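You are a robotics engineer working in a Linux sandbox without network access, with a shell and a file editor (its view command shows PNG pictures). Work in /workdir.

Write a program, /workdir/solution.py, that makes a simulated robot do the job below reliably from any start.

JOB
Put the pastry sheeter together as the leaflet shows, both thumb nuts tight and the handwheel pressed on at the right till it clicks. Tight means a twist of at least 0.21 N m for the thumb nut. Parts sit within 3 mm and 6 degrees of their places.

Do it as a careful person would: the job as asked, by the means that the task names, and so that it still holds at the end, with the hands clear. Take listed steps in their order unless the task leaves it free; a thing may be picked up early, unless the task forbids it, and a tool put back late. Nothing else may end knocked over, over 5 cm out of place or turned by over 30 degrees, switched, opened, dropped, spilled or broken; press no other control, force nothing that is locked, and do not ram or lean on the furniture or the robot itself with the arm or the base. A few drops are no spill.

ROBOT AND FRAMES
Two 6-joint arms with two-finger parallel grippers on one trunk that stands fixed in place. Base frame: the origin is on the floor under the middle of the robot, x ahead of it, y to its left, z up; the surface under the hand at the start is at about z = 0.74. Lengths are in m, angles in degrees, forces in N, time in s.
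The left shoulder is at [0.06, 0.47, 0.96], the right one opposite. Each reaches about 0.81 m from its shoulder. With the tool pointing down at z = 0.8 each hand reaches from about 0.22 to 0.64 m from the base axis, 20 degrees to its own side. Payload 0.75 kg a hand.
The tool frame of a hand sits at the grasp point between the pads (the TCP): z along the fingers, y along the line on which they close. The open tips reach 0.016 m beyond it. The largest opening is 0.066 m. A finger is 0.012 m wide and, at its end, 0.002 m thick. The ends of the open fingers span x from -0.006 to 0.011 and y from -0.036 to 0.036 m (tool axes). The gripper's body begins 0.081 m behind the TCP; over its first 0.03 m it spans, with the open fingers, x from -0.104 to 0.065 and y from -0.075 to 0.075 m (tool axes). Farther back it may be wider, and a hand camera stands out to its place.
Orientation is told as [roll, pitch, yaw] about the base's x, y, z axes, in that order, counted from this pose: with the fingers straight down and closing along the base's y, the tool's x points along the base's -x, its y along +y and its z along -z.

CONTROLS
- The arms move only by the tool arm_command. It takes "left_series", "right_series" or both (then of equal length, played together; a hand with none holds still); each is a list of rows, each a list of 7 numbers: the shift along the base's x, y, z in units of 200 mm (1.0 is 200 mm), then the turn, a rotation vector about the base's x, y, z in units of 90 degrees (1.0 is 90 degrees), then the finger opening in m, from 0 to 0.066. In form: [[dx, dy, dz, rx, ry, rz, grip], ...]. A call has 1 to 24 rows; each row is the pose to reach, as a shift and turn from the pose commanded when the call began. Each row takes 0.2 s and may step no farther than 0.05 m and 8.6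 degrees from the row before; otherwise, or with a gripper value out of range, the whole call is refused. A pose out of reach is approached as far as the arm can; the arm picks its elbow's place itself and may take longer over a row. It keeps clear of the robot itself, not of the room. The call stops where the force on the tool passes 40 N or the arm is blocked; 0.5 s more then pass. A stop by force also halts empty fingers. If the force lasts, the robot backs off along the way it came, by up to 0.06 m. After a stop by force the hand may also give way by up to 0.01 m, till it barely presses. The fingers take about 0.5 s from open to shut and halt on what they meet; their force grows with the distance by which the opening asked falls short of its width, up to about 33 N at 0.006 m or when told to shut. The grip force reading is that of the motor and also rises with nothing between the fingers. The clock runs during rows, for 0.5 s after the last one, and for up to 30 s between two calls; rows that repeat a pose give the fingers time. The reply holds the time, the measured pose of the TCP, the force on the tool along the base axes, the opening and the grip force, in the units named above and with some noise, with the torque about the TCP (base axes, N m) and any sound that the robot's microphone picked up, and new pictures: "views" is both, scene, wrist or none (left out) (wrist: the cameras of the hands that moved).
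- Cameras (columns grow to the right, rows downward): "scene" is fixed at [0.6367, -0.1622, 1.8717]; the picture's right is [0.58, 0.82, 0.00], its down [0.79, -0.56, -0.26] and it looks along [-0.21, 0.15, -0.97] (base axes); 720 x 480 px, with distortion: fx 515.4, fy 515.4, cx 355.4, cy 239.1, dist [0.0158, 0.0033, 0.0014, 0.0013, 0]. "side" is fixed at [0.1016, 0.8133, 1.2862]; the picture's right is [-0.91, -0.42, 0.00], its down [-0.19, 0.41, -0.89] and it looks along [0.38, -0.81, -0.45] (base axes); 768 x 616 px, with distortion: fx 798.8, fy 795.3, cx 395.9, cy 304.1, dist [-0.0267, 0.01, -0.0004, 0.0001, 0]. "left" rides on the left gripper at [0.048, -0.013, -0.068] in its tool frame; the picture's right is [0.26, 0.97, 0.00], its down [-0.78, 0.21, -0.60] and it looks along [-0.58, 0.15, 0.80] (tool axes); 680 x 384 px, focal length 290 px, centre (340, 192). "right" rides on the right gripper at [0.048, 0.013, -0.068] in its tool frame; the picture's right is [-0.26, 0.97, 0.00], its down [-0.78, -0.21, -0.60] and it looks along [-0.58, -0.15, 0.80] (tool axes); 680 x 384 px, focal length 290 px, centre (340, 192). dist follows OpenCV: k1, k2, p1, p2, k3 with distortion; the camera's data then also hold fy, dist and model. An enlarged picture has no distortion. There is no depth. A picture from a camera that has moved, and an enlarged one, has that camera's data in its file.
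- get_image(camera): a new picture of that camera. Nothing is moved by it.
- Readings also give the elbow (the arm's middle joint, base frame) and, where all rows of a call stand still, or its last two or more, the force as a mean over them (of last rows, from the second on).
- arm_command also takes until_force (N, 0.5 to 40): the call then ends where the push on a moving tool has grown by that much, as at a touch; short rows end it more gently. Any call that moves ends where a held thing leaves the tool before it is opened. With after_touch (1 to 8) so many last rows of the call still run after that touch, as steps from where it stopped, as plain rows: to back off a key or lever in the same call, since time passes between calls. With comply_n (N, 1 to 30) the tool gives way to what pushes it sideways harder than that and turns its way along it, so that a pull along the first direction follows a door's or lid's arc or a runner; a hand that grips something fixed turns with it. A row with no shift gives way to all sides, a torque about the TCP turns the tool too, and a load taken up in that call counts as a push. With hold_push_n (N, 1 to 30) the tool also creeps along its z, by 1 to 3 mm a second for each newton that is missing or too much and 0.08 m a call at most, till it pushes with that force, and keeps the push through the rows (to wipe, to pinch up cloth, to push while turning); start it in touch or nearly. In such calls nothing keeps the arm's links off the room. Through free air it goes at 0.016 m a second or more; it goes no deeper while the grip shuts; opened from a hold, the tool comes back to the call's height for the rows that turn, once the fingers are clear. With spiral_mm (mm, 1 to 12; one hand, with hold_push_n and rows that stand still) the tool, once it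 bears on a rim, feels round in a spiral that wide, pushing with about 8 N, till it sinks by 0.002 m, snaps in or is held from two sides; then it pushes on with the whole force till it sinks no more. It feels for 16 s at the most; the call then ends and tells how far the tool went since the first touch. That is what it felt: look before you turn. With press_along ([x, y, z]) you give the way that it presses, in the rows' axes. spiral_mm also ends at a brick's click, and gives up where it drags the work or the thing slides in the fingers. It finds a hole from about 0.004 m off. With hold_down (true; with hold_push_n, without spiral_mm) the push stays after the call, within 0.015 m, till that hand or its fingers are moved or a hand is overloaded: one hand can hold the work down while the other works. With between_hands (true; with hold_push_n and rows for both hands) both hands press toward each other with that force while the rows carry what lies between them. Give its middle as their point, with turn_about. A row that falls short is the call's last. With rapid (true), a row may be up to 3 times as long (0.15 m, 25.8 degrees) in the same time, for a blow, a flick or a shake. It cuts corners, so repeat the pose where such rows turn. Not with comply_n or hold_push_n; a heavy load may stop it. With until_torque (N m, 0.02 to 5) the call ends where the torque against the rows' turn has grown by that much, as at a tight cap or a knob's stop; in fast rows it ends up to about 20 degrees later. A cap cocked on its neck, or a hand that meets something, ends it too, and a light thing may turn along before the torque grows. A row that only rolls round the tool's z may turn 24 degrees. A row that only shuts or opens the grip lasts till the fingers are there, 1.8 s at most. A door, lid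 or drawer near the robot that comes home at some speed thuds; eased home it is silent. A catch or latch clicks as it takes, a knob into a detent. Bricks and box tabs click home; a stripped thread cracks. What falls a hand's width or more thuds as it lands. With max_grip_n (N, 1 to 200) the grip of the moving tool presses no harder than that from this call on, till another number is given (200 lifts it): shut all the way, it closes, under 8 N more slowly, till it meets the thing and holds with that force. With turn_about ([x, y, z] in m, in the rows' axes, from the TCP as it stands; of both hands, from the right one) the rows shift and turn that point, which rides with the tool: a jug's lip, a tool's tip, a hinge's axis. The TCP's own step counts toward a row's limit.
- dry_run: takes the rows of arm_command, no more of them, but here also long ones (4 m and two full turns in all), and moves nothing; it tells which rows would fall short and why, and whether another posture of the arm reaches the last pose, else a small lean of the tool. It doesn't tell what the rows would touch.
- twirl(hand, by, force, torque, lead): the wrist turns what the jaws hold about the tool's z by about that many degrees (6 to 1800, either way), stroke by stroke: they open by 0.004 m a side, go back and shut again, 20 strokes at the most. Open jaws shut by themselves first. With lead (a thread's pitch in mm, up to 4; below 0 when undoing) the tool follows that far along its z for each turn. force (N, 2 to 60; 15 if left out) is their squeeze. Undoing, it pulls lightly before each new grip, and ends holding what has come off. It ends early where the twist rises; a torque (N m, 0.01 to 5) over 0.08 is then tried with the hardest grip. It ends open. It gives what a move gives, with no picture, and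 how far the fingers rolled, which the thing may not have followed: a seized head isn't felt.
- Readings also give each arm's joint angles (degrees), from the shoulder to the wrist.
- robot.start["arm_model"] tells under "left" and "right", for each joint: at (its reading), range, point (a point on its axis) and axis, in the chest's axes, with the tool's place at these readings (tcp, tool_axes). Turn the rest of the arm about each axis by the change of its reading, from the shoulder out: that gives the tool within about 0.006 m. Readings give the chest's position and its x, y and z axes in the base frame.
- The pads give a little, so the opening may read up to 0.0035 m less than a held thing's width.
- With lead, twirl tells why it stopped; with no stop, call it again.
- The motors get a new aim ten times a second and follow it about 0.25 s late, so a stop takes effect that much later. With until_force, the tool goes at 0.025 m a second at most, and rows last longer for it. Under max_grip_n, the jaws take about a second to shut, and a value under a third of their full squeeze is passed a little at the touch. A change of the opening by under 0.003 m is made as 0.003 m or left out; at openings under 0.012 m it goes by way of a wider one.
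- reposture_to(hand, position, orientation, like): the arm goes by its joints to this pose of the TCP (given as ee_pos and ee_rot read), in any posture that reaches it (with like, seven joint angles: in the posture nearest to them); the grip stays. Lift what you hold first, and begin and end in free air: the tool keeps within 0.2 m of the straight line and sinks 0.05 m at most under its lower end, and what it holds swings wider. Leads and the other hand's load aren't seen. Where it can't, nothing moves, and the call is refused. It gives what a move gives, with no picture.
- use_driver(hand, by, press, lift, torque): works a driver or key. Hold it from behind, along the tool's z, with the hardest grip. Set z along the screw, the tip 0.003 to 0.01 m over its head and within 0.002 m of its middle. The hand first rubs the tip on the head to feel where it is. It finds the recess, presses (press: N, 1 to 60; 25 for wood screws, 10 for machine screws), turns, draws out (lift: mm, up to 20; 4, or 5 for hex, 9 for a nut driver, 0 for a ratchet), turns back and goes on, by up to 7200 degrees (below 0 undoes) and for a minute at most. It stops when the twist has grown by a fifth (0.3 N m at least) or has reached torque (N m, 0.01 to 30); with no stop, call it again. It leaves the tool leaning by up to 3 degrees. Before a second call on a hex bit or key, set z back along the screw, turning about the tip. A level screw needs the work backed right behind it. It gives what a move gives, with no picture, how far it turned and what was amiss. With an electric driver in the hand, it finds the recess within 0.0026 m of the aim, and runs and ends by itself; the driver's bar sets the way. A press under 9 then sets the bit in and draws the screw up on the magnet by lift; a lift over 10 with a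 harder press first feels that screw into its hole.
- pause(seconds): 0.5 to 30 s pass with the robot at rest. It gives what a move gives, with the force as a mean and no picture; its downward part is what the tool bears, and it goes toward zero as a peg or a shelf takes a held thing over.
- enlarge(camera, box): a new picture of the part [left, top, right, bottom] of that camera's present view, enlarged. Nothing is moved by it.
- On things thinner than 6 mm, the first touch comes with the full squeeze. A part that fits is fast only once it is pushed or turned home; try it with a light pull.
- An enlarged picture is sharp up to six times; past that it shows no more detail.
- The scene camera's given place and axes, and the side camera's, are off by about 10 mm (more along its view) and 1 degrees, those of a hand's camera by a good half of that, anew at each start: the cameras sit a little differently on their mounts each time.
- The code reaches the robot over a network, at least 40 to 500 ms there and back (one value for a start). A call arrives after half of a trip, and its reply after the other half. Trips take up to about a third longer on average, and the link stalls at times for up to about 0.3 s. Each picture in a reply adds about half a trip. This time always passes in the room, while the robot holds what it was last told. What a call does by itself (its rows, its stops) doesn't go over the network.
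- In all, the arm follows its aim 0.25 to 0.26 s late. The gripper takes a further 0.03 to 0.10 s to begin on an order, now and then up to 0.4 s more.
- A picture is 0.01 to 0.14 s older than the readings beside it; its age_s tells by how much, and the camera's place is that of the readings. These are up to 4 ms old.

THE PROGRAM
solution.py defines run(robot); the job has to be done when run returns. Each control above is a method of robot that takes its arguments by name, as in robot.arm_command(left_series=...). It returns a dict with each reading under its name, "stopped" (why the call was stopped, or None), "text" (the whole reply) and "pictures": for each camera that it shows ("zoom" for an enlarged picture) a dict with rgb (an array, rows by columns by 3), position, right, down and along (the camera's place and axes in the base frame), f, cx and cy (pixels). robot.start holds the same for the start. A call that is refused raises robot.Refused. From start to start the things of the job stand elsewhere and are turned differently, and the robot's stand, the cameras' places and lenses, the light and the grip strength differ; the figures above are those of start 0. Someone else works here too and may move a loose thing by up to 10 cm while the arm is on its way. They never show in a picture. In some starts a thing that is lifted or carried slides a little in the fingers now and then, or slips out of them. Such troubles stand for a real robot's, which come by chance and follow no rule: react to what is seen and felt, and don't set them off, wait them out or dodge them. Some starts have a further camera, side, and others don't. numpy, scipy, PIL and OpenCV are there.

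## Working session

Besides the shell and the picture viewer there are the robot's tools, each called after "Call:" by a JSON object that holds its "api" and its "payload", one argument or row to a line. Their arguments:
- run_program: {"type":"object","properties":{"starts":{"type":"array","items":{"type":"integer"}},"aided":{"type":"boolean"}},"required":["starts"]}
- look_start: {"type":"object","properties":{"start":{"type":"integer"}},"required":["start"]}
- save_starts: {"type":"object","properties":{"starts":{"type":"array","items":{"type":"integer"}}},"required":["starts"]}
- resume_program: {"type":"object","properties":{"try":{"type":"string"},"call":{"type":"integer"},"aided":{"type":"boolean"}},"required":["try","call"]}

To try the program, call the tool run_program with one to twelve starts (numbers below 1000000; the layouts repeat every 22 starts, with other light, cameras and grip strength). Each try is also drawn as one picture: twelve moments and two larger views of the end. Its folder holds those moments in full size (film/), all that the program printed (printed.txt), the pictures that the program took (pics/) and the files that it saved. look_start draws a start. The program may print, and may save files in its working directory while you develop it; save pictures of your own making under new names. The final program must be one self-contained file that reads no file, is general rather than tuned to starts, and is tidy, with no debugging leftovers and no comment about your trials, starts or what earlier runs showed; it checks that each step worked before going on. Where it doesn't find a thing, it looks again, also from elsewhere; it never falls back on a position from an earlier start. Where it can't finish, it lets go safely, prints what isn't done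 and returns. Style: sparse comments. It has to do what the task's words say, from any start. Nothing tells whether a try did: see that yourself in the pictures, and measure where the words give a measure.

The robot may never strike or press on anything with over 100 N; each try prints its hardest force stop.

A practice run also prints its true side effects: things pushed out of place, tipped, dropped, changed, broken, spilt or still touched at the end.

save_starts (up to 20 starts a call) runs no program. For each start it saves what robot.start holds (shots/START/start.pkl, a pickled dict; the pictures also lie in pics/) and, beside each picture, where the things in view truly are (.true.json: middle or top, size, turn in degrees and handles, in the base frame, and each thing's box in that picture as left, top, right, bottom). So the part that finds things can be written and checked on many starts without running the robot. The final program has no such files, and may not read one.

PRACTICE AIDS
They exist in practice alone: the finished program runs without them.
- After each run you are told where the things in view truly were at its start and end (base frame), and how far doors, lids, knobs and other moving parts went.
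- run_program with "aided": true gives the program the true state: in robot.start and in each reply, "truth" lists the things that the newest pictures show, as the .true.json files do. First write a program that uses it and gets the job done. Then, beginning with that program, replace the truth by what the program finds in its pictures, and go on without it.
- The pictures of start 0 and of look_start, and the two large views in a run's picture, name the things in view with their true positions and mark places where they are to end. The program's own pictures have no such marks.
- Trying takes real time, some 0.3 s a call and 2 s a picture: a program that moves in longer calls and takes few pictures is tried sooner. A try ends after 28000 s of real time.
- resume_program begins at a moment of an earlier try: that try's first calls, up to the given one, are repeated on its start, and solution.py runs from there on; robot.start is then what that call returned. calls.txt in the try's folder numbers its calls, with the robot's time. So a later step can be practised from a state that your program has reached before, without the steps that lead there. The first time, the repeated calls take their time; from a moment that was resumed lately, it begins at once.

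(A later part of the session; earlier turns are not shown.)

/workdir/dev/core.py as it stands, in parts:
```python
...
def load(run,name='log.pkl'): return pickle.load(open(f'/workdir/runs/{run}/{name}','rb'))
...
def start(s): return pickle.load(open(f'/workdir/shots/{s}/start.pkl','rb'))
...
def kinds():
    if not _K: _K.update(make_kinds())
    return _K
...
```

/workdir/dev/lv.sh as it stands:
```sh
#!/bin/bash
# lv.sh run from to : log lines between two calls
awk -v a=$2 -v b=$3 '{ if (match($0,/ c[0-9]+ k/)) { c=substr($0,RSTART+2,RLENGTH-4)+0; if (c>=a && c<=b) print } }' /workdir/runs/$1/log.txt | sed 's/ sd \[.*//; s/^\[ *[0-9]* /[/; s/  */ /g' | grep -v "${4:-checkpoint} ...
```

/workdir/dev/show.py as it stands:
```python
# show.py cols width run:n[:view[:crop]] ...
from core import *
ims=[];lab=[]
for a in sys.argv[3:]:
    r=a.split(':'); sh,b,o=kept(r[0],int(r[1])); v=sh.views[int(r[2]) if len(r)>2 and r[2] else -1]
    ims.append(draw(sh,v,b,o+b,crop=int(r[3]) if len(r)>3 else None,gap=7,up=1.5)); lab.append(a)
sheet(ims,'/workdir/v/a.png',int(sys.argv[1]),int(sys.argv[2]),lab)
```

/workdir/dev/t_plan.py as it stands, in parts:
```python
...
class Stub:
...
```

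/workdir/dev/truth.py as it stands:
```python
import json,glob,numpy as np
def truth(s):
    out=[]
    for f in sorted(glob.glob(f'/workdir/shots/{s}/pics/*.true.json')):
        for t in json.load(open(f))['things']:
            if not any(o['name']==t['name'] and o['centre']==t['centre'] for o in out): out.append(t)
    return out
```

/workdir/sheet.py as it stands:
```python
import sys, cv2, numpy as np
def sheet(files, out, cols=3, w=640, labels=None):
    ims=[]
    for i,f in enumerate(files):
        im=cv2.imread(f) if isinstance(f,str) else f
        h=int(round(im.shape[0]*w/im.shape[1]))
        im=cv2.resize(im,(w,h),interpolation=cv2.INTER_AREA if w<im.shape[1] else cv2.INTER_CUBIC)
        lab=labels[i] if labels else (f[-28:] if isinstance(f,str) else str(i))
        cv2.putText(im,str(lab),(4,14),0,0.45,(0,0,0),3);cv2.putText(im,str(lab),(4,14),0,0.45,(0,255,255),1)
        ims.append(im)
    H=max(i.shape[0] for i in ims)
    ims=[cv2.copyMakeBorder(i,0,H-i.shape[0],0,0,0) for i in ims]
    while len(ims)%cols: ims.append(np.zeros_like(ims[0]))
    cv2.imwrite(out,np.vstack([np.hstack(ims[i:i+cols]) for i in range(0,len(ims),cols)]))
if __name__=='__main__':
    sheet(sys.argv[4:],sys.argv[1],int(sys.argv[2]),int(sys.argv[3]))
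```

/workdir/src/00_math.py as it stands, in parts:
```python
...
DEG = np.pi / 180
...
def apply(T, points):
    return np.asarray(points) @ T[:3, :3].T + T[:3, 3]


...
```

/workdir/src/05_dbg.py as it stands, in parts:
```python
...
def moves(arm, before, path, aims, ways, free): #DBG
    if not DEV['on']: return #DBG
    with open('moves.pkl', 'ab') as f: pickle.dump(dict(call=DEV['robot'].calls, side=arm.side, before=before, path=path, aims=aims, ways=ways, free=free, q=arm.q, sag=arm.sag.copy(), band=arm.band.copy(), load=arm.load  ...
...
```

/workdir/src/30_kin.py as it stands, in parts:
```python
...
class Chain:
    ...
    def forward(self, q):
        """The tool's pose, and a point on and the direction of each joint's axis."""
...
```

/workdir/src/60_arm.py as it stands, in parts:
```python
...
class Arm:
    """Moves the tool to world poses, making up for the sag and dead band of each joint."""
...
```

```bash
cd /workdir/dev; cat > t_sh.py <<'EOF'
from core import *
from t_plan import Stub
def rd(p):
    R=[]
    with open(p,'rb') as f:
        while True:
            try: R.append(pickle.load(f))
            except EOFError: return R
st=start(0); A={s:Arm(Stub(st),s,np.eye(4)) for s in('left','right')}
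def tq(arm,q,w):
    T,points,axes=arm.chain.forward(q)
    t=lambda p,w:abs(axes[1]@np.cross(p-points[1],-w*Z))
    return t(0.35*points[1]+0.65*points[2],7.7)+t((points[2]+points[4])/2,7.3)+t(apply(T,-0.135*Z),8.8), t(T[:3,3],w)
rows=[]
for p in sorted(glob.glob('/workdir/runs/0*/moves.pkl')):
    for m in rd(p):
        if 'aims' not in m or not len(m['aims']): continue
        w=kinds()[m['load']].weight if m['load'] else 0
        qs=[m['before'],*m['path']]
        ups=[(sum(tq(A[m['side']],a,w)),a) for a,b in zip(qs,qs[1:]) if b[1]<a[1]-0.5*DEG]
        if ups:
            t,a=max(ups,key=lambda u:u[0]); rows.append((t,tq(A[m['side']],a,w)[0],p.split('/')[3],m['call'],m['load'],(m['q'][1]-m['path'][-1][1])/DEG,(m['path'][-1][1]-m['before'][1])/DEG))
rows.sort(key=lambda r:-r[0])
for r in rows[:26]: print('%.1f own %.1f %s c%d %s miss %.1f of %.1f'%r)
print('unloaded'); 
for r in [r for r in rows if not r[4]][:4]: print('%.1f own %.1f %s c%d %s miss %.1f of %.1f'%r)
EOF
OMP_NUM_THREADS=1 python t_sh.py
```

```text
12.3 own 9.5 028_start43 c217 steel roller miss 3.0 of -3.6
12.2 own 9.5 028_start43 c220 steel roller miss -0.0 of -1.8
11.8 own 9.1 028_start25 c177 steel roller miss 0.1 of -3.6
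11.8 own 8.9 025_start13 c131 steel roller miss 0.5 of -21.8
11.7 own 9.7 022_start12 c93 bridge plate miss 0.2 of -3.7
11.7 own 9.6 022_start12 c95 bridge plate miss -0.5 of -29.3
11.7 own 9.6 028_start28 c440 bridge plate miss 0.3 of -13.6
11.7 own 9.6 019_start0 c590 bridge plate miss 0.2 of -1.7
11.6 own 9.0 019_start0 c224 steel roller miss 1.0 of -3.7
11.6 own 8.9 028_start38 c192 steel roller miss 0.8 of -10.0
11.6 own 9.6 028_start26 c456 bridge plate miss 0.4 of -4.3
11.6 own 9.6 019_start0 c334 wooden roller miss 0.3 of -3.5
11.6 own 9.0 019_start0 c226 steel roller miss 0.1 of 1.0
11.6 own 8.9 028_start25 c192 steel roller miss -2.2 of -26.0
11.6 own 9.5 028_start26 c459 bridge plate miss 0.3 of -27.3
11.6 own 9.5 022_start0 c119 bridge plate miss 0.1 of -15.3
11.5 own 9.6 019_start0 c336 wooden roller miss 0.9 of -9.6
11.5 own 9.5 028_start28 c423 bridge plate miss -0.3 of -8.4
11.5 own 9.6 025_start19 c104 bridge plate miss -0.3 of -7.9
11.2 own 9.1 028_start33 c265 wooden roller miss -0.1 of -1.8
11.2 own 8.9 028_start26 c220 steel roller miss -0.1 of -3.8
11.2 own 9.1 028_start33 c268 wooden roller miss 0.6 of -1.9
11.2 own 9.1 028_start33 c266 wooden roller miss 0.3 of -0.5
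11.1 own 8.8 028_start26 c223 steel roller miss 0.4 of -24.9
11.1 own 9.0 028_start33 c272 wooden roller miss 0.3 of -4.1
11.1 own 9.1 019_start7 c552 bridge plate miss 0.1 of -2.5
unloaded
10.2 own 10.2 019_start0 c326 None miss -0.1 of -7.8
10.1 own 10.1 028_start33 c193 None miss -0.6 of -6.6
10.0 own 10.0 028_start43 c167 None miss -0.2 of -6.7
10.0 own 10.0 028_start23 c140 None miss -0.2 of -7.0
```

```bash
cd /workdir; dev/lv.sh 028_start37 70 126 'sight|checkp|examine|confirm' 150; echo; dev/lv.sh 028_start23 70 149 'sight|checkp|examine|confirm|at grasp' 150
```

```text
[c70 k31] examine scene [-204. 406. 8.] [('lower bearing', 0.72)] p=[-199.8 404.7 -0.3] r=[ 0.4 0. 26. ]
[c70 k31] checkpoint 70
[c70 k31] == flour pan
[c70 k31] plan flour pan: right g71 w45 cost 2.3 via 0 tilt [0, 7] open 58 rel 0 
[c72 k31] recheck flour pan 0.79 0.79 n 465 p=[ -69.7 -369.1 -0.9] r=[ 0.4 -2.3 -1.6] by [-0.23 0.13 -0.84]
[c73 k32] at grasp [-1.35 -0.92 0.62 -0.09 0.06 0.13]
[c74 k32] shut 2.0 of 44.8 force 32.6 [-1.54 -0.81 -1.07 -0.09 0.26 0.04]
[c76 k32] TROUBLE the fingers missed the flour pan
[c76 k32] checkpoint 76
[c76 k32] == flour pan
[c76 k32] plan flour pan: right g179 w3 cost 5.6 via 0 tilt [15, 15] open 16 rel 0 
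[c79 k32] recheck flour pan 0.22 0.22 n 364 p=[ -83.8 -367.8 -2.3] r=[-0.1 -2.7 -5.6] by [-14.15 1.38 -1.36]
[c79 k32] identify 0.64 rank 1.55 vs 0.54 p=[ -93.6 -361.5 -3. ] r=[ 0. 2.3 -1.7]
[c79 k33] plan flour pan: right g196 w3 cost 6.0 via 0 tilt [2, 7] open 16 rel 0 
[c81 k33] recheck flour pan 0.91 0.91 n 227 p=[ -92.8 -361.5 -1.4] r=[ 0.2 2.1 -1.6] by [ 0.76 -0.06 1.65]
[c82 k34] at grasp [-0.31 -0.69 0.88 0.22 0.3 -0.04]
[c83 k34] shut 2.0 of 2.6 force 33.1 [-0.09 -0.3 -0.02 0.22 0.3 -0.04]
[c85 k34] feel 0.91 n 235 scale 1 [ 0.33 0.24 1.18 -1.44 0.66 -0.42]
[c85 k35] plan flour pan: right g221 w3 cost 1.9 via 0 tilt [5] open 16 rel 0 
[c88 k35] feel 0.92 n 233 scale 0.4 [-0.22 0.09 -0.21 -1.17 -0.62 0.14]
[c88 k36] sight right wrong 0.7 score 0.82 n 89 [ 0.03 0.03 0.17 -0.02 0.03 -0. ]
[c91 k37] sight right wrong 0.7 score 0.71 n 791 [-0.55 0.27 0.43 -0.11 -0.07 -0.26]
[c93 k38] above [ 2. -0.77 128.64 0.07 -0.4 0.03]
[c94 k38] above [ 0.74 0.27 127.92 0.36 -0.09 -0.06]
[c95 k38] above [ 0.2 0.26 127.78 0.36 0.01 -0.16]
[c96 k38] peck [ 0.54 0.99 116.51 0.67 -0.29 -0.26]
[c97 k38] feel 0.89 n 255 scale 1 [ 3.55 -0.23 -0.86 1.66 14.35 0.04]
[c98 k39] TROUBLE the flour pan has turned in the fingers
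[c98 k39] checkpoint 98
[c98 k39] == flour pan
[c99 k39] feel 0.89 n 256 scale 0.4 [ 0.12 -0.05 -0.03 0.29 0.31 -0.18]
[c99 k40] plan flour pan: right g221 w3 cost 9.5 via 1 tilt [15] open 16 rel 0 p=[ 0. -370. 0.] r=[0. 0. 0.]
[c103 k40] feel 0.70 n 257 scale 8 [ 0.13 -0.16 0.23 1.41 -0.09 -0.6 ]
[c106 k41] set down [ 1.98 -0.27 -1.79 -0.27 -0.45 -0.11]
[c109 k41] checkpoint 109
[c109 k41] == flour pan
[c109 k41] plan flour pan: right g71 w45 cost 2.3 via 0 tilt [0, 7] open 58 rel 0 
[c112 k41] recheck flour pan 0.71 0.71 n 475 p=[ 2.6 -375.1 -1. ] r=[ 0. -2. 0.1] by [ 0.13 -4.74 -0.98]
[c113 k42] at grasp [ 1.04 0.54 1.37 0.08 0.17 -0.18]
[c114 k42] shut 44.0 of 44.8 force 32.9 [ 1.44 0.43 0.97 0.08 -0.03 -0.18]
[c116 k42] feel 0.69 n 654 scale 1 [-2.78 0.25 0.26 -0.33 0.3 0.17]
[c116 k43] plan flour pan: right g221 w45 cost 2.0 via 0 tilt [7] open 58 rel 0 
[c118 k43] feel 0.77 n 657 scale 0.4 [ 0.04 0.56 -0.71 -2.23 -0.2 -0.06]
[c118 k44] sight right wrong 0.7 score 0.86 n 84 [-0.03 -0.11 0.08 -0.03 -0.04 -0.05]
[c121 k45] sight right wrong 0.7 score 0.81 n 417 [-0.48 -0.11 0.15 0. -0.18 -0.08]
[c123 k46] above [ 1.02 1.14 130.14 0.33 -0.39 0.59]
[c124 k46] peck [ 0.6 0.25 118. 0.13 -0.4 0.5 ]
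[c125 k46] feel 0.74 n 782 scale 1 [ -5.98 0.46 1.39 -1.92 -14.3 -0.42]
[c126 k47] TROUBLE the flour pan has turned in the fingers
[c126 k47] checkpoint 126
[c126 k47] == flour pan

[c70 k31] examine scene [-158. 448. 8.] [('lower bearing', 0.7)] p=[-160.4 443.2 -4.8] r=[-89.8 3.4 -4.6]
[c70 k31] checkpoint 70
[c70 k31] == flour pan
[c70 k31] plan flour pan: right g206 w3 cost 26.8 via 1 tilt [45, 45] open 16 rel 0 p=[-170. 145. 0.] r=[ 0. 0. 150.]
[c73 k31] recheck flour pan 0.92 0.92 n 387 p=[ -80.3 -329.1 -3. ] r=[-0.2 -0.8 0. ] by [-0.72 0.64 -2.66]
[c73 k32] plan flour pan: right g206 w3 cost 30.6 via 1 tilt [45, 45] open 16 rel 0 p=[-170. 145. 0.] r=[ 0. 0. 150.]
[c76 k32] recheck flour pan 0.92 0.92 n 388 p=[ -80.1 -329.5 -3.2] r=[-0.2 -1.3 -0. ] by [ 0.12 -0.37 -0.2 ]
[c76 k33] plan flour pan: right g111 w45 cost 31.9 via 2 tilt [1, 0] open 58 rel 0 p=[-130. -85. 0.] r=[0. 0. 0.]
[c78 k33] recheck flour pan 0.86 0.86 n 394 p=[ -80.1 -330.5 -3. ] r=[ 0.1 -1.2 0.2] by [ 0.02 -1.01 0.23]
[c79 k34] at grasp [-0.34 0.18 0.62 -0.08 -0.14 0.23]
[c80 k34] shut 44.1 of 44.8 force 33.2 [-0.24 0.19 -0.38 -0.08 -0.14 0.23]
[c82 k34] feel 0.70 n 565 scale 1 [-0.21 0.06 -0.18 0.93 0.68 0.04]
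[c82 k35] plan flour pan: right g221 w45 cost 30.3 via 2 tilt [1] open 58 rel 0 p=[-130. -85. 0.] r=[0. 0. 0.]
[c84 k35] feel 0.72 n 565 scale 0.4 [ 0.17 0. -0.04 0.01 -0.24 -0.13]
[c86 k36] set down [ 1.38 0.04 -2.09 0.03 -0.08 -0.3 ]
[c89 k36] checkpoint 89
[c89 k36] == flour pan
[c89 k36] plan flour pan: left g210 w3 cost 23.5 via 1 tilt [15, 15] open 16 rel 0 p=[-185. 165. 0.] r=[0. 0. 0.]
[c94 k36] recheck flour pan 0.80 0.80 n 310 p=[-127.3 -82.3 -1.8] r=[-0.4 2.1 -0.2] by [ 1.38 2.68 -1.82]
[c96 k37] at grasp [ 0.64 -0.66 0.53 -0.06 -0.18 0.19]
[c97 k37] shut 2.0 of 2.6 force 32.9 [ 0.65 -0.96 0.42 -0.07 -0.28 0.12]
[c99 k37] feel 0.88 n 243 scale 1 [ 0.01 -0.28 -1.07 1. -1.48 0.26]
[c99 k38] plan flour pan: left g221 w3 cost 22.0 via 1 tilt [17] open 16 rel 0 p=[-185. 165. 0.] r=[0. 0. 0.]
[c101 k38] feel 0.88 n 242 scale 0.4 [ 0.24 0.07 0.22 -1.37 0.52 -0.93]
[c103 k39] set down [ 0.89 -1.12 -1.53 -0.27 -0.2 0.18]
[c106 k39] checkpoint 106
[c106 k39] == flour pan
[c106 k39] plan flour pan: left g146 w45 cost 13.7 via 0 tilt [30, 33] open 58 rel 0 
[c108 k39] recheck flour pan 0.81 0.81 n 463 p=[-183.1 162.7 -1.1] r=[ 0.1 -0.5 0.7] by [ 0.73 -1.03 -1.07]
[c109 k40] at grasp [-0.76 0.02 -0.26 -0.18 0.08 -0.17]
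[c110 k40] shut 44.1 of 44.8 force 33.0 [-0.86 0.33 -0.67 -0.18 -0.01 -0.22]
[c113 k40] feel 0.64 n 612 scale 1 [-0.57 -0.42 0.32 -0.64 -0.04 -0.11]
[c113 k41] plan flour pan: left g221 w45 cost 12.2 via 0 tilt [32] open 58 rel 0 
[c117 k41] feel 0.64 n 613 scale 0.4 [-0.06 0.1 0.4 -0.28 -0.09 0.05]
[c117 k42] sight left wrong 0.8 score 0.67 n 297 [ 0.03 1.27 1.9 0.17 0.06 -0.17]
[c118 k43] adrift [-0.1 1.91 -1.38 -0.05 0.87 0.12]
[c118 k43] above [ 0.32 -1.04 126.79 0.06 0.08 -0.18]
[c119 k43] peck [ 0.17 0.36 111.43 -0.05 0.12 0.17]
[c121 k43] feel 0.64 n 618 scale 0.4 [ 0.02 -0.01 -0.03 0.05 0.02 -0.05]
[c122 k44] above [ 0.34 0.86 11.05 -0.3 -0.1 0.4 ]
[c123 k44] above [ 0.15 0.36 11.81 -0.07 0.03 0.3 ]
[c125 k44] feel 0.61 n 616 scale 0.4 [-0.13 -0.09 0.01 -0.04 0.01 -0.08]
[c125 k45] sight left wrong 0.7 score 0.84 n 402 [-0.37 0.29 1. 0.24 0.02 0.08]
[c126 k46] above [-1.78 1.06 11.11 0.58 0.5 -0.12]
[c127 k46] peck [ 0.55 -0.72 3.57 -0.08 -0.09 -0.23]
[c129 k46] feel 0.62 n 614 scale 0.4 [ 0.2 -0.12 -0.26 0.19 0.01 -0.14]
[c131 k47] above [-0.33 -0.54 13.28 -0.1 -0.11 0.35]
[c132 k47] above [-0.1 -0.37 12.33 0.03 0.12 -0.31]
[c133 k47] peck [ 2.21 -1.2 1.97 -0.33 -0.52 -0.21]
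[c135 k47] feel 0.63 n 608 scale 0.4 [-0.11 -0.05 0.05 -0.11 0.04 -0.02]
[c136 k48] down 0 [ 1.74 -0.97 1.81 -0.51 -0.2 0.38]
[c137 k48] down 5 [ 2.74 -0.78 0.79 -0.54 -0.74 0.27]
[c142 k48] sight left wrong 0.7 score 0.77 n 1335 [ 0.05 0.69 0.72 0.08 0.03 -0.05]
[c142 k49] inspect flour pan 0.74 n 635 [ 2.21 0.57 4.1 0.48 -4.52 0.65]
[c146 k50] sight left wrong 0.5 score 0.77 n 1685 [-0.56 -0.13 0.48 0.03 0.01 0.11]
[c146 k51] inspect flour pan 0.72 n 1587 [ 3.33 0.27 2.74 0.09 -8.12 0.64]
[c149 k52] sight left wrong 0.5 score 0.75 n 2239 [ 0.09 -0.23 0.31 0. -0.01 0.16]
[c149 k53] inspect flour pan 0.67 n 2269 [ 3.34 0.3 2.74 0.04 -8.06 0.6 ]
[c149 k54] TROUBLE the flour pan does not sit right
[c149 k54] checkpoint 149
[c149 k54] == flour pan
[c149 k54] TROUBLE no grasp takes the flour pan to its place
[c149 k54] checkpoint 149
[c149 k54] == flour pan
[c149 k54] TROUBLE no grasp takes the flour pan to its place
[c149 k54] checkpoint 149
[c149 k54] == flour pan
[c149 k54] TROUBLE no grasp takes the flour pan to its place
[c149 k54] checkpoint 149
[c149 k54] == flour pan
[c149 k54] TROUBLE no grasp takes the flour pan to its place
[c149 k54] checkpoint 149
```

```bash
cd /workdir; OMP_NUM_THREADS=1 python dev/show.py 3 520 028_start37:32:0 028_start37:47:0 028_start37:39:0 028_start23:54:1 028_start23:52:1 028_start23:48:0
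```

```text
(no output)
```

View /workdir/v/a.png

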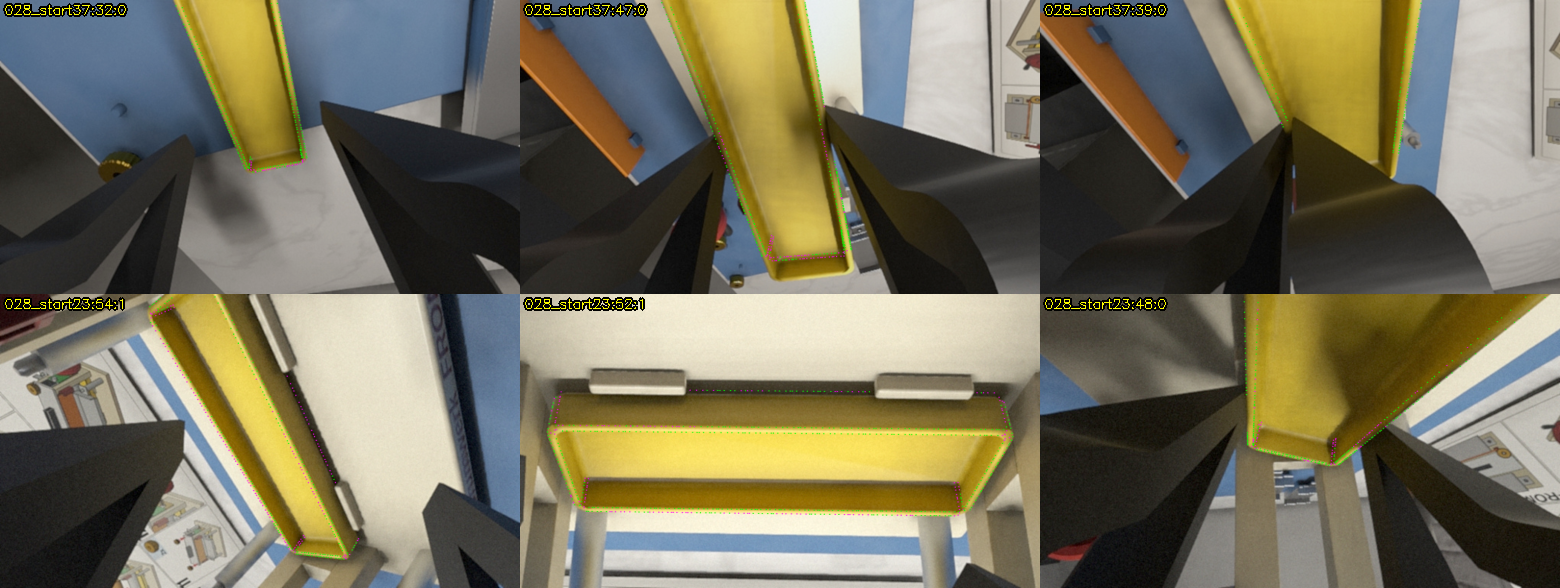

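```bash
cd /workdir; for s in 25 26 28 33 38 43; do grep -E "inspect flour|plan flour" runs/028_start$s/log.txt | sed 's/ sd \[.*//; s/^\[ *[0-9]* /[/; s/  */ /g' | tail -2; done; OMP_NUM_THREADS=1 python dev/show.py 2 780 028_start37:47:1 028_start23:48:1 028_start37:42:1 028_start23:52:1
```

```text
[c80 k33] plan flour pan: right g221 w45 cost 1.5 via 0 tilt [7] open 58 rel 0 
[c100 k41] inspect flour pan 0.84 n 662 [-0.41 -0.47 -0. 0.32 -0.55 0.25]
[c77 k35] plan flour pan: right g221 w45 cost 1.2 via 0 tilt [8] open 58 rel 0 
[c99 k43] inspect flour pan 0.86 n 640 [-0.44 -0.46 0.05 0.44 -0.44 0.12]
[c95 k41] inspect flour pan 0.87 n 518 [ 0.24 -1.37 -1.69 0.2 -0.6 0.17]
[c98 k43] inspect flour pan 0.70 n 1493 [-0.42 -0.36 -0.36 0.04 0.29 0.16]
[c80 k35] plan flour pan: right g221 w3 cost 7.9 via 0 tilt [21] open 16 rel 0 
[c100 k42] inspect flour pan 0.94 n 509 [ 0.27 0.18 -0.55 -0.03 0.67 0.05]
[c116 k45] inspect flour pan 0.74 n 1468 [-0.78 3.08 -0.28 -0.21 0.06 -0.38]
[c119 k47] inspect flour pan 0.67 n 2493 [-0.73 0.73 -0.31 -0.21 -0.05 -0.47]
[c123 k48] plan flour pan: right g221 w45 cost 2.9 via 0 tilt [7] open 58 rel 0 
[c145 k56] inspect flour pan 0.83 n 673 [-0.07 0.37 -0.5 0.5 -0.26 0.04]Traceback (most recent call last):
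  File "/workdir/dev/show.py", line 5, in <module>
    r=a.split(':'); sh,b,o=kept(r[0],int(r[1])); v=sh.views[int(r[2]) if len(r)>2 and r[2] else -1]
                                                   ~~~~~~~~^^^^^^^^^^^^^^^^^^^^^^^^^^^^^^^^^^^^^^^^
IndexError: list index out of range
```

View /workdir/v/a.png

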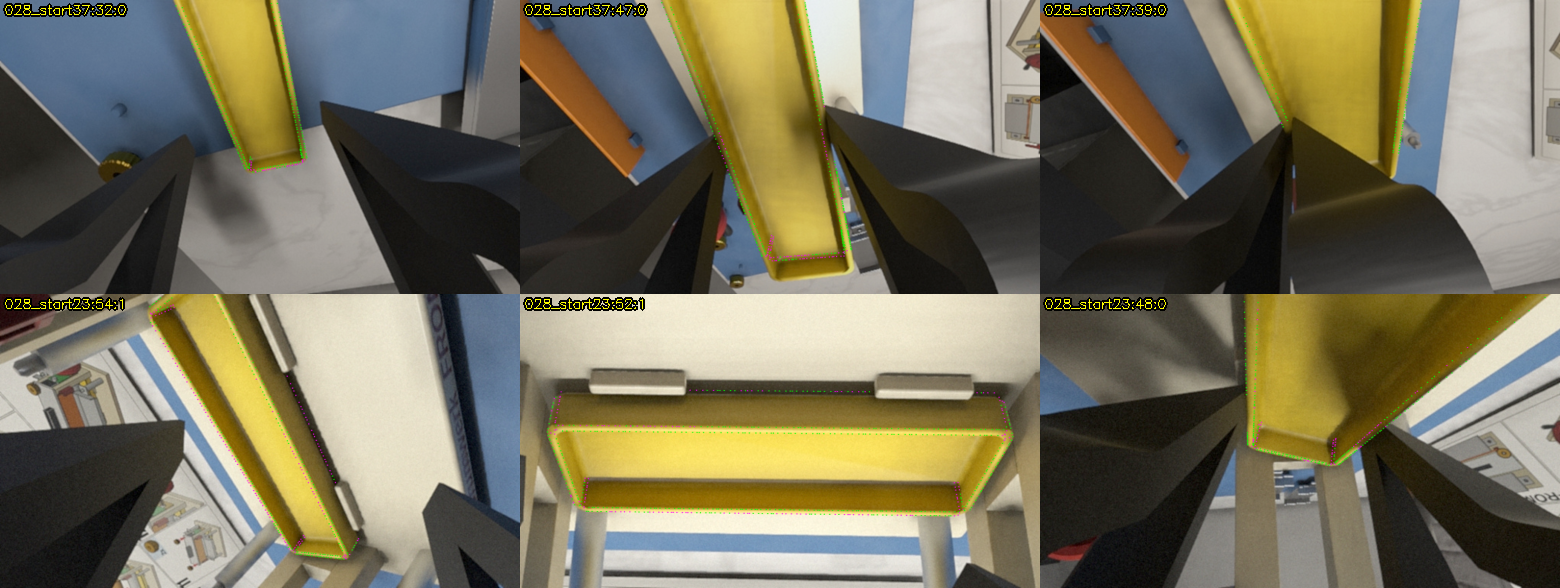

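```bash
cd /workdir; OMP_NUM_THREADS=1 python dev/show.py 2 760 028_start37:44:-1:30 028_start23:48:-1 028_start37:42:-1:30 028_start28:44:-1 && echo ok
```

```text
ok
```

View /workdir/v/a.png

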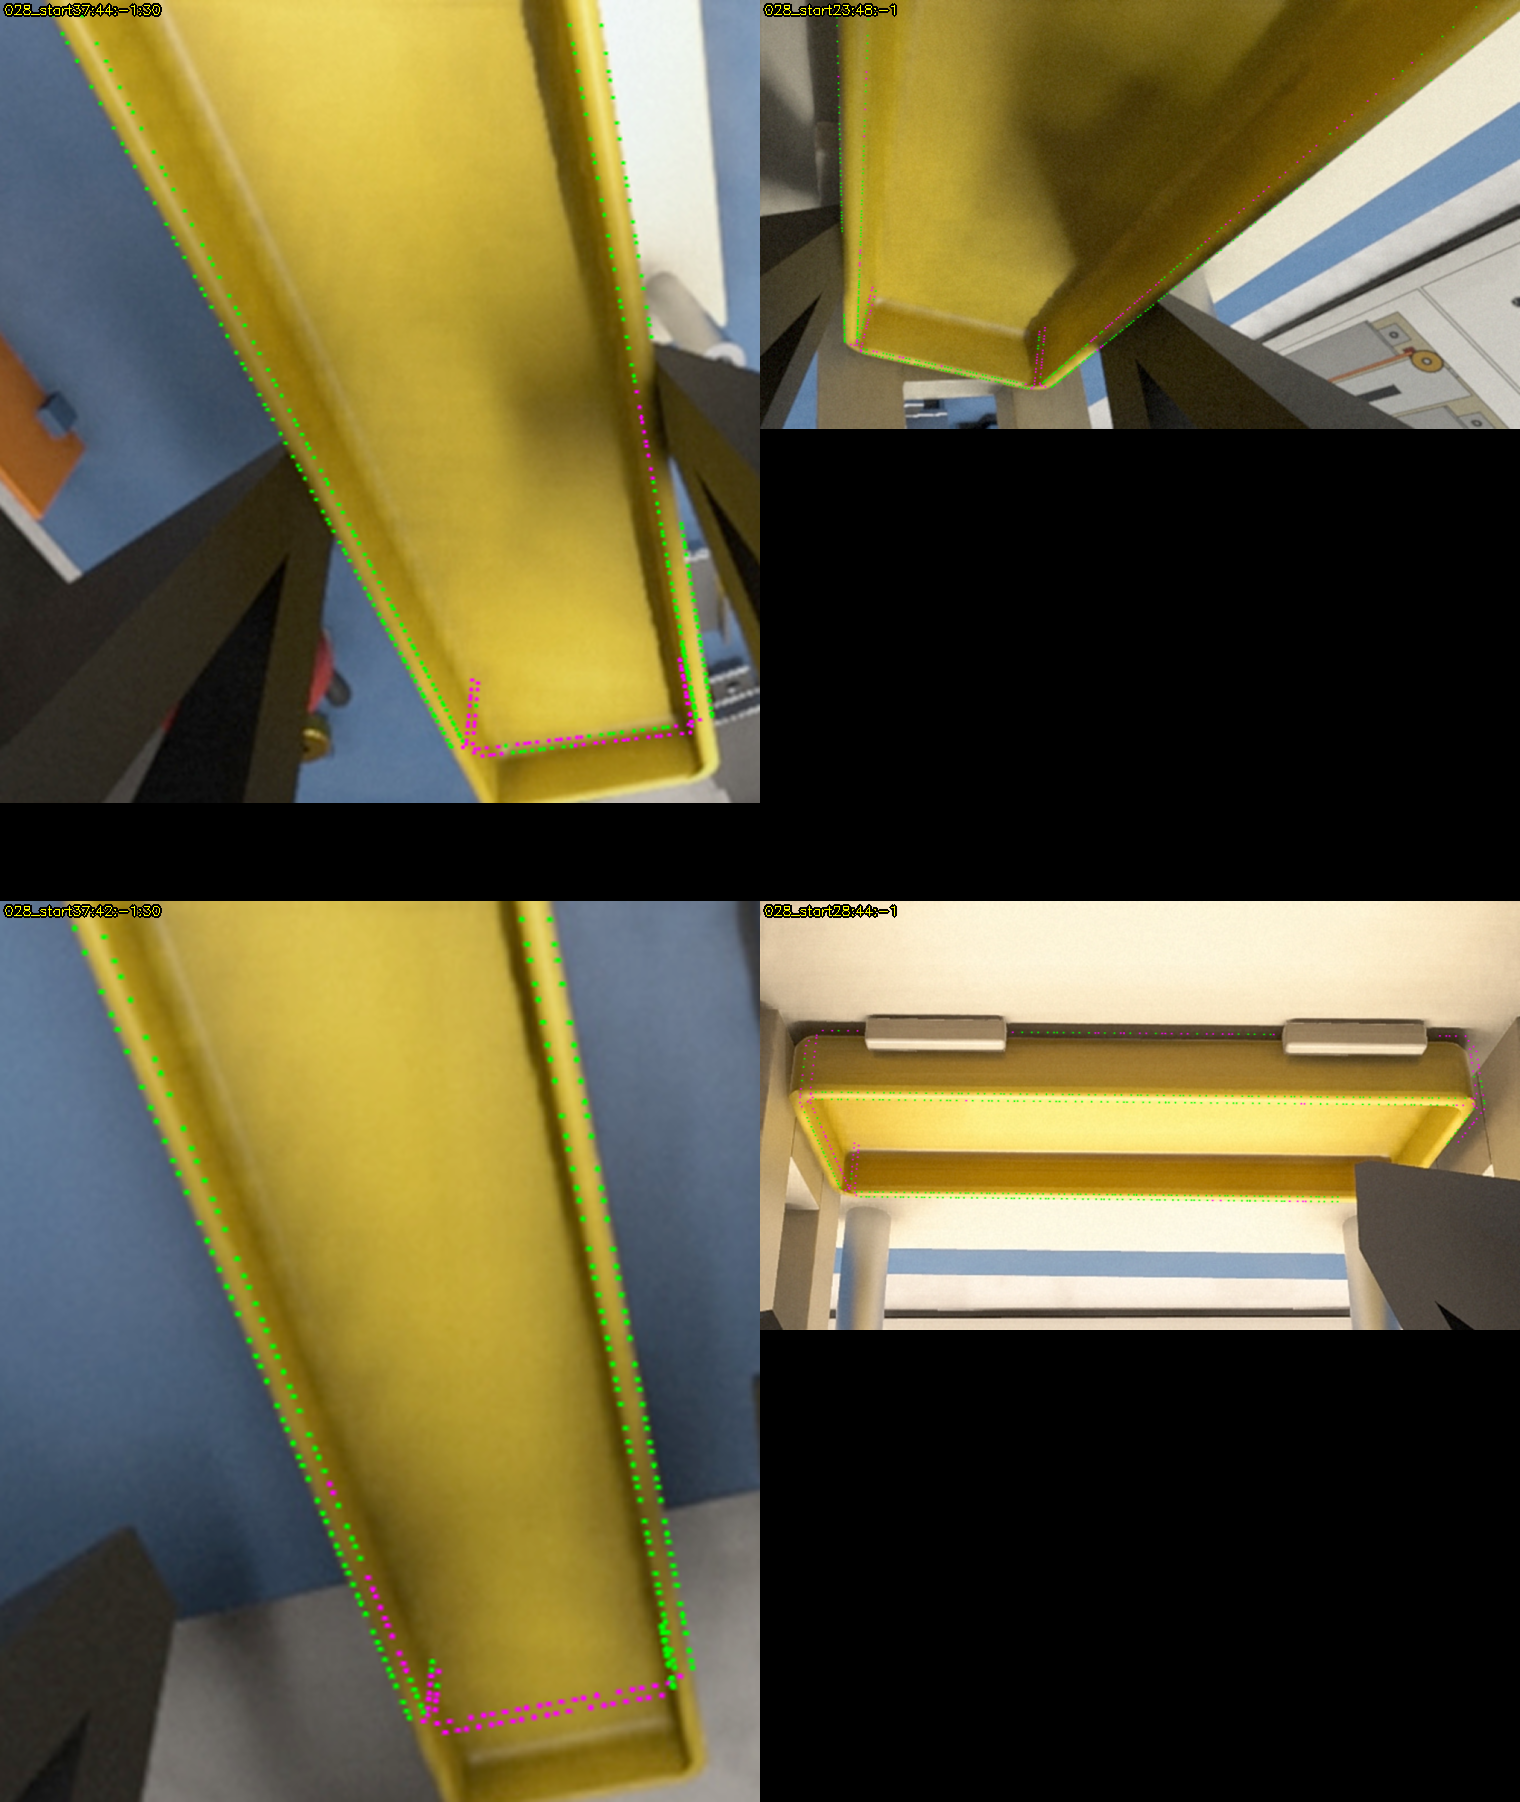

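```bash
cd /workdir; dev/lv.sh 028_start31 105 113 'sight|checkp|examine|confirm' 150; echo; dev/lv.sh 028_start33 246 257 'sight|checkp|examine|confirm' 150; echo;  dev/lv.sh 028_start38 352 436 'sight|checkp|confirm|above' 130
```

```text
[c106 k38] checkpoint 106
[c106 k38] == flour pan
[c106 k38] plan flour pan: left g69 w45 cost 10.1 via 0 tilt [15, 20] open 58 rel 0 
[c108 k38] recheck flour pan 0.86 0.86 n 451 p=[-184.9 262. -1.4] r=[ -0.6 -0.4 -179.8] by [-0.29 2.49 -1.38]
[c109 k39] at grasp [-0.38 0.5 0.81 -0.05 -0.07 0.01]
[c110 k39] shut 43.7 of 44.8 force 32.3 [-0.88 -1.17 0.7 -0.16 -0.08 0.01]
[c112 k39] feel 0.78 n 620 scale 1 [-1.72 0.55 0.65 -0.28 -0.13 -0.01]
[c112 k40] plan flour pan: left g221 w45 cost 9.2 via 0 tilt [20] open 58 rel 0 
[c112 k40] TROUBLE out of reach for the left arm
[c112 k40] checkpoint 112
[c112 k40] == flour pan
[c113 k40] feel 0.78 n 620 scale 0.4 [-0.05 0. 0.01 -0.01 0.02 0.01]
[c113 k41] plan flour pan: left g221 w45 cost 9.2 via 0 tilt [20] open 58 rel 0 
[c113 k41] TROUBLE out of reach for the left arm
[c113 k41] checkpoint 113
[c113 k41] == flour pan

[c246 k84] sight right wrong 0.5 score 0.83 n 893 [-0.67 -0.02 -0.05 0.04 -0.08 0.03]
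[c246 k85] inspect right gap block 0.77 n 56 [-0.13 -0.29 -0.28 0.03 0.55 0.33]
[c246 k86] checkpoint 246
[c246 k86] == wooden roller
[c246 k86] plan wooden roller: left g28 w37 cost 1.2 via 0 tilt [33, 41] open 50 rel 1 
[c248 k86] adrift [-0.53 0.08 -0.07 0.43 0.03 -0.62]
[c251 k86] recheck wooden roller 0.79 0.79 n 269 p=[ 89.5 289.8 21.7] r=[-0.7 -0.2 -0. ] by [ 0.24 0.4 -0.69]
[c252 k87] at grasp [-0.47 0.67 0.72 0.03 -0.07 -0.01]
[c253 k87] shut 37.1 of 37.0 force 32.5 [-0.07 0.48 0.22 0.03 -0.07 -0.01]
[c255 k87] feel 0.29 n 4 scale 8 [ 0.09 0. 0.08 -0.05 1.93 0.08]
[c255 k88] TROUBLE the wooden roller cannot be made out in the hand
[c255 k88] checkpoint 255
[c255 k88] == wooden roller
[c256 k88] feel 0.29 n 4 scale 8 [ 0.11 0. 0.09 -0.06 2.04 0.1 ]
[c256 k89] TROUBLE the wooden roller cannot be made out in the hand
[c256 k89] checkpoint 256
[c256 k89] == wooden roller
[c256 k89] plan wooden roller: left g100 w37 cost 0.8 via 0 tilt [41] open 50 rel 1 

[c355 k116] recheck dough table 0.72 0.72 n 654 p=[ -0.4 -301.8 0.1] r=[-0.3 0.1 0.4] by [-0.37 -1.82 1.21]
[c357 k117] at grasp [ 1.05 -0.68 1.61 0.1 -0.22 -0.21]
[c358 k117] shut 23.5 of 23.6 force 30.5 [ 0.73 -0.75 1.39 0.09 -0.17 -0.32]
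[c361 k117] feel 0.66 n 344 scale 1 [-10.11 3.83 -7.77 -1.58 -7.33 0.68]
[c361 k118] plan back dough table: right g224 w24 cost 6.8 via 0 tilt [58] open 30 rel 1 
[c362 k118] ! arm_command stopped in row 11 (right hand): the held thing left the tool; the commanded pose is now the measured one
[c362 k118] TROUBLE the right arm was stopped: stopped in row 11 (right hand): the held thing left the tool; the commanded pose is
[c362 k118] checkpoint 362
[c362 k118] == back dough table
[c364 k118] adrift [ 1.68 0.25 -2.98 -1.9 2.4 1.21]
[c367 k118] overview 0.70
[c368 k120] examine scene [ 46. -244. 8.] [('dough table', 0.59)] p=[ 54.5 -285.3 1. ] r=[-1. -7.6 3.3]
[c368 k120] plan back dough table: right g164 w2 cost 11.3 via 1 tilt [8, 0] open 16 rel 0 p=[-125. -40. 0.] r=[0. 0. 0.]
[c370 k120] recheck dough table 0.57 0.57 n 554 p=[ 56. -286.4 9.1] r=[ -0.5 -23.9 3.6] by [-1.55 -1.31 7.23]
[c370 k120] identify 0.50 rank 1.37 vs 1.47 p=[ 54. -284.8 2.9] r=[ 0.6 -6.6 3.8]
[c370 k121] plan back dough table: right g222 w24 cost 8.0 via 0 tilt [66, 65] open 30 rel 1 
[c374 k121] recheck dough table 0.70 0.70 n 642 p=[ 54.2 -286.9 12.4] r=[ 0.6 -25.5 3.8] by [-2.11 -0.76 3.24]
[c376 k122] at grasp [ 0.33 0.73 1.56 0.02 -0.01 0. ]
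[c377 k122] shut 23.5 of 23.6 force 30.2 [ 0.63 0.66 1.66 0.11 -0.09 -0.06]
[c380 k122] feel 0.65 n 357 scale 1 [ 0.69 -0.08 1.2 0.72 0.03 -1.85]
[c380 k123] plan back dough table: right g224 w24 cost 2.5 via 0 tilt [65] open 30 rel 1 
[c383 k123] feel 0.40 n 240 scale 8 [-0.31 -6.4 0.57 3.55 2.02 3.6 ]
[c383 k124] TROUBLE the dough table has shifted in the fingers
[c383 k124] checkpoint 383
[c383 k124] == back dough table
[c385 k124] feel 0.40 n 323 scale 8 [-0.26 -1.57 0.51 0.78 0.07 0.62]
[c385 k125] plan back dough table: right g224 w24 cost 3.6 via 0 tilt [67] open 30 rel 1 
[c389 k125] feel 0.63 n 119 scale 1 [-13.18 -1.14 -4.19 0.66 -8.92 -0.04]
[c389 k126] TROUBLE the dough table has shifted in the fingers
[c389 k126] checkpoint 389
[c389 k126] == back dough table
[c391 k126] feel 0.87 n 433 scale 0.4 [-0.8 -0.78 0.93 0.23 -0.14 0.18]
[c391 k127] plan back dough table: right g224 w24 cost 3.2 via 0 tilt [58] open 30 rel 1 
[c395 k127] feel 0.82 n 365 scale 0.4 [ 0.5 -0.36 -0.07 0.23 0.13 0.05]
[c395 k128] sight right wrong 0.6 score 0.23 n 621 [-0.64 -0.95 -1.44 0.37 -0.08 -0.07]
[c397 k129] sight right wrong 0.6 score 0.40 n 377 [-0.91 -0.67 0.11 -0.17 -0.22 -0.17]
[c399 k130] above [ 2.21 -0.45 22.51 0.28 -0.21 -0.46]
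[c400 k130] above [ 2.25 -0.45 22.94 0.4 -0.31 -0.22]
[c401 k130] above [ 1.97 -0.73 21.43 0.27 -0.11 -0.18]
[c402 k130] peck [ 2.99 1.72 21.89 1.48 -0.37 -0.4 ]
[c404 k130] feel 0.76 n 459 scale 0.4 [ 1.57 -0.93 0.71 0.11 0.4 1.28]
[c406 k131] above [ 1.46 -0.31 21.03 0.13 -0.11 -0.08]
[c407 k131] above [ 1.08 0.14 20.19 0.6 -0.1 -0.29]
[c408 k131] above [ 1.14 -0.13 20.31 0.33 -0.17 -0.07]
[c409 k131] peck [ 4.01 1.81 20.37 1.2 -0.41 -0.05]
[c411 k131] feel 0.73 n 485 scale 0.4 [ 0.09 -0.52 -0.19 -0.11 0.02 0.93]
[c413 k132] above [ 3.17 -3.4 22.35 0.03 0.11 -0.52]
[c414 k132] above [ 4.26 -2.76 22.52 0.15 -0.48 -0.67]
[c415 k132] above [ 4.32 -2.67 22.38 0.17 -0.49 -0.46]
[c417 k132] feel 0.70 n 225 scale 0.4 [-1.02 -1.1 -0.62 0.82 -0.63 0.47]
[c417 k133] sight right wrong 0.6 score 0.47 n 703 [-0.93 -0.97 -0.94 0. -0.13 -0.11]
[c418 k134] adrift [-0.41 0.25 -1.17 -0.19 0.34 0.8 ]
[c418 k134] above [ 5.64 -2.71 21.75 0.11 -0.06 -0.49]
[c419 k134] above [ 5.65 -3.21 21.46 0.22 -0.2 -0.66]
[c420 k134] above [ 5.38 -3.17 21.83 0.26 -0.37 -0.52]
[c421 k134] peck [ 7.31 -2.61 22.18 1.33 -0.69 -0.79]
[c423 k134] feel 0.83 n 425 scale 0.4 [-0.41 -0.13 0.26 -0.16 -0.15 1.29]
[c425 k135] above [ 3.37 -1.69 22.86 0.27 -0.43 -0.24]
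[c426 k135] above [ 3.16 -2.89 21.01 0.2 -0.27 -0.3 ]
[c427 k135] above [ 3.44 -2.91 21.11 0.27 -0.13 -0.43]
[c428 k135] peck [ 7.15 -1.53 21.72 1.2 -0.87 -0.67]
[c430 k135] feel 0.84 n 448 scale 0.4 [-0.6 0.79 -0.95 -0.63 -0.47 0.38]
[c432 k136] above [ 2.45 -2.91 21.65 0.2 -0.55 -0.02]
[c433 k136] above [ 3.3 -2.93 21.03 0.19 -0.54 -0.23]
[c434 k136] above [ 4. -2.92 20.44 0.11 -0.21 -0.31]
[c435 k136] peck [ 6.09 -1.94 22.44 1.55 -0.66 -0.71]
```

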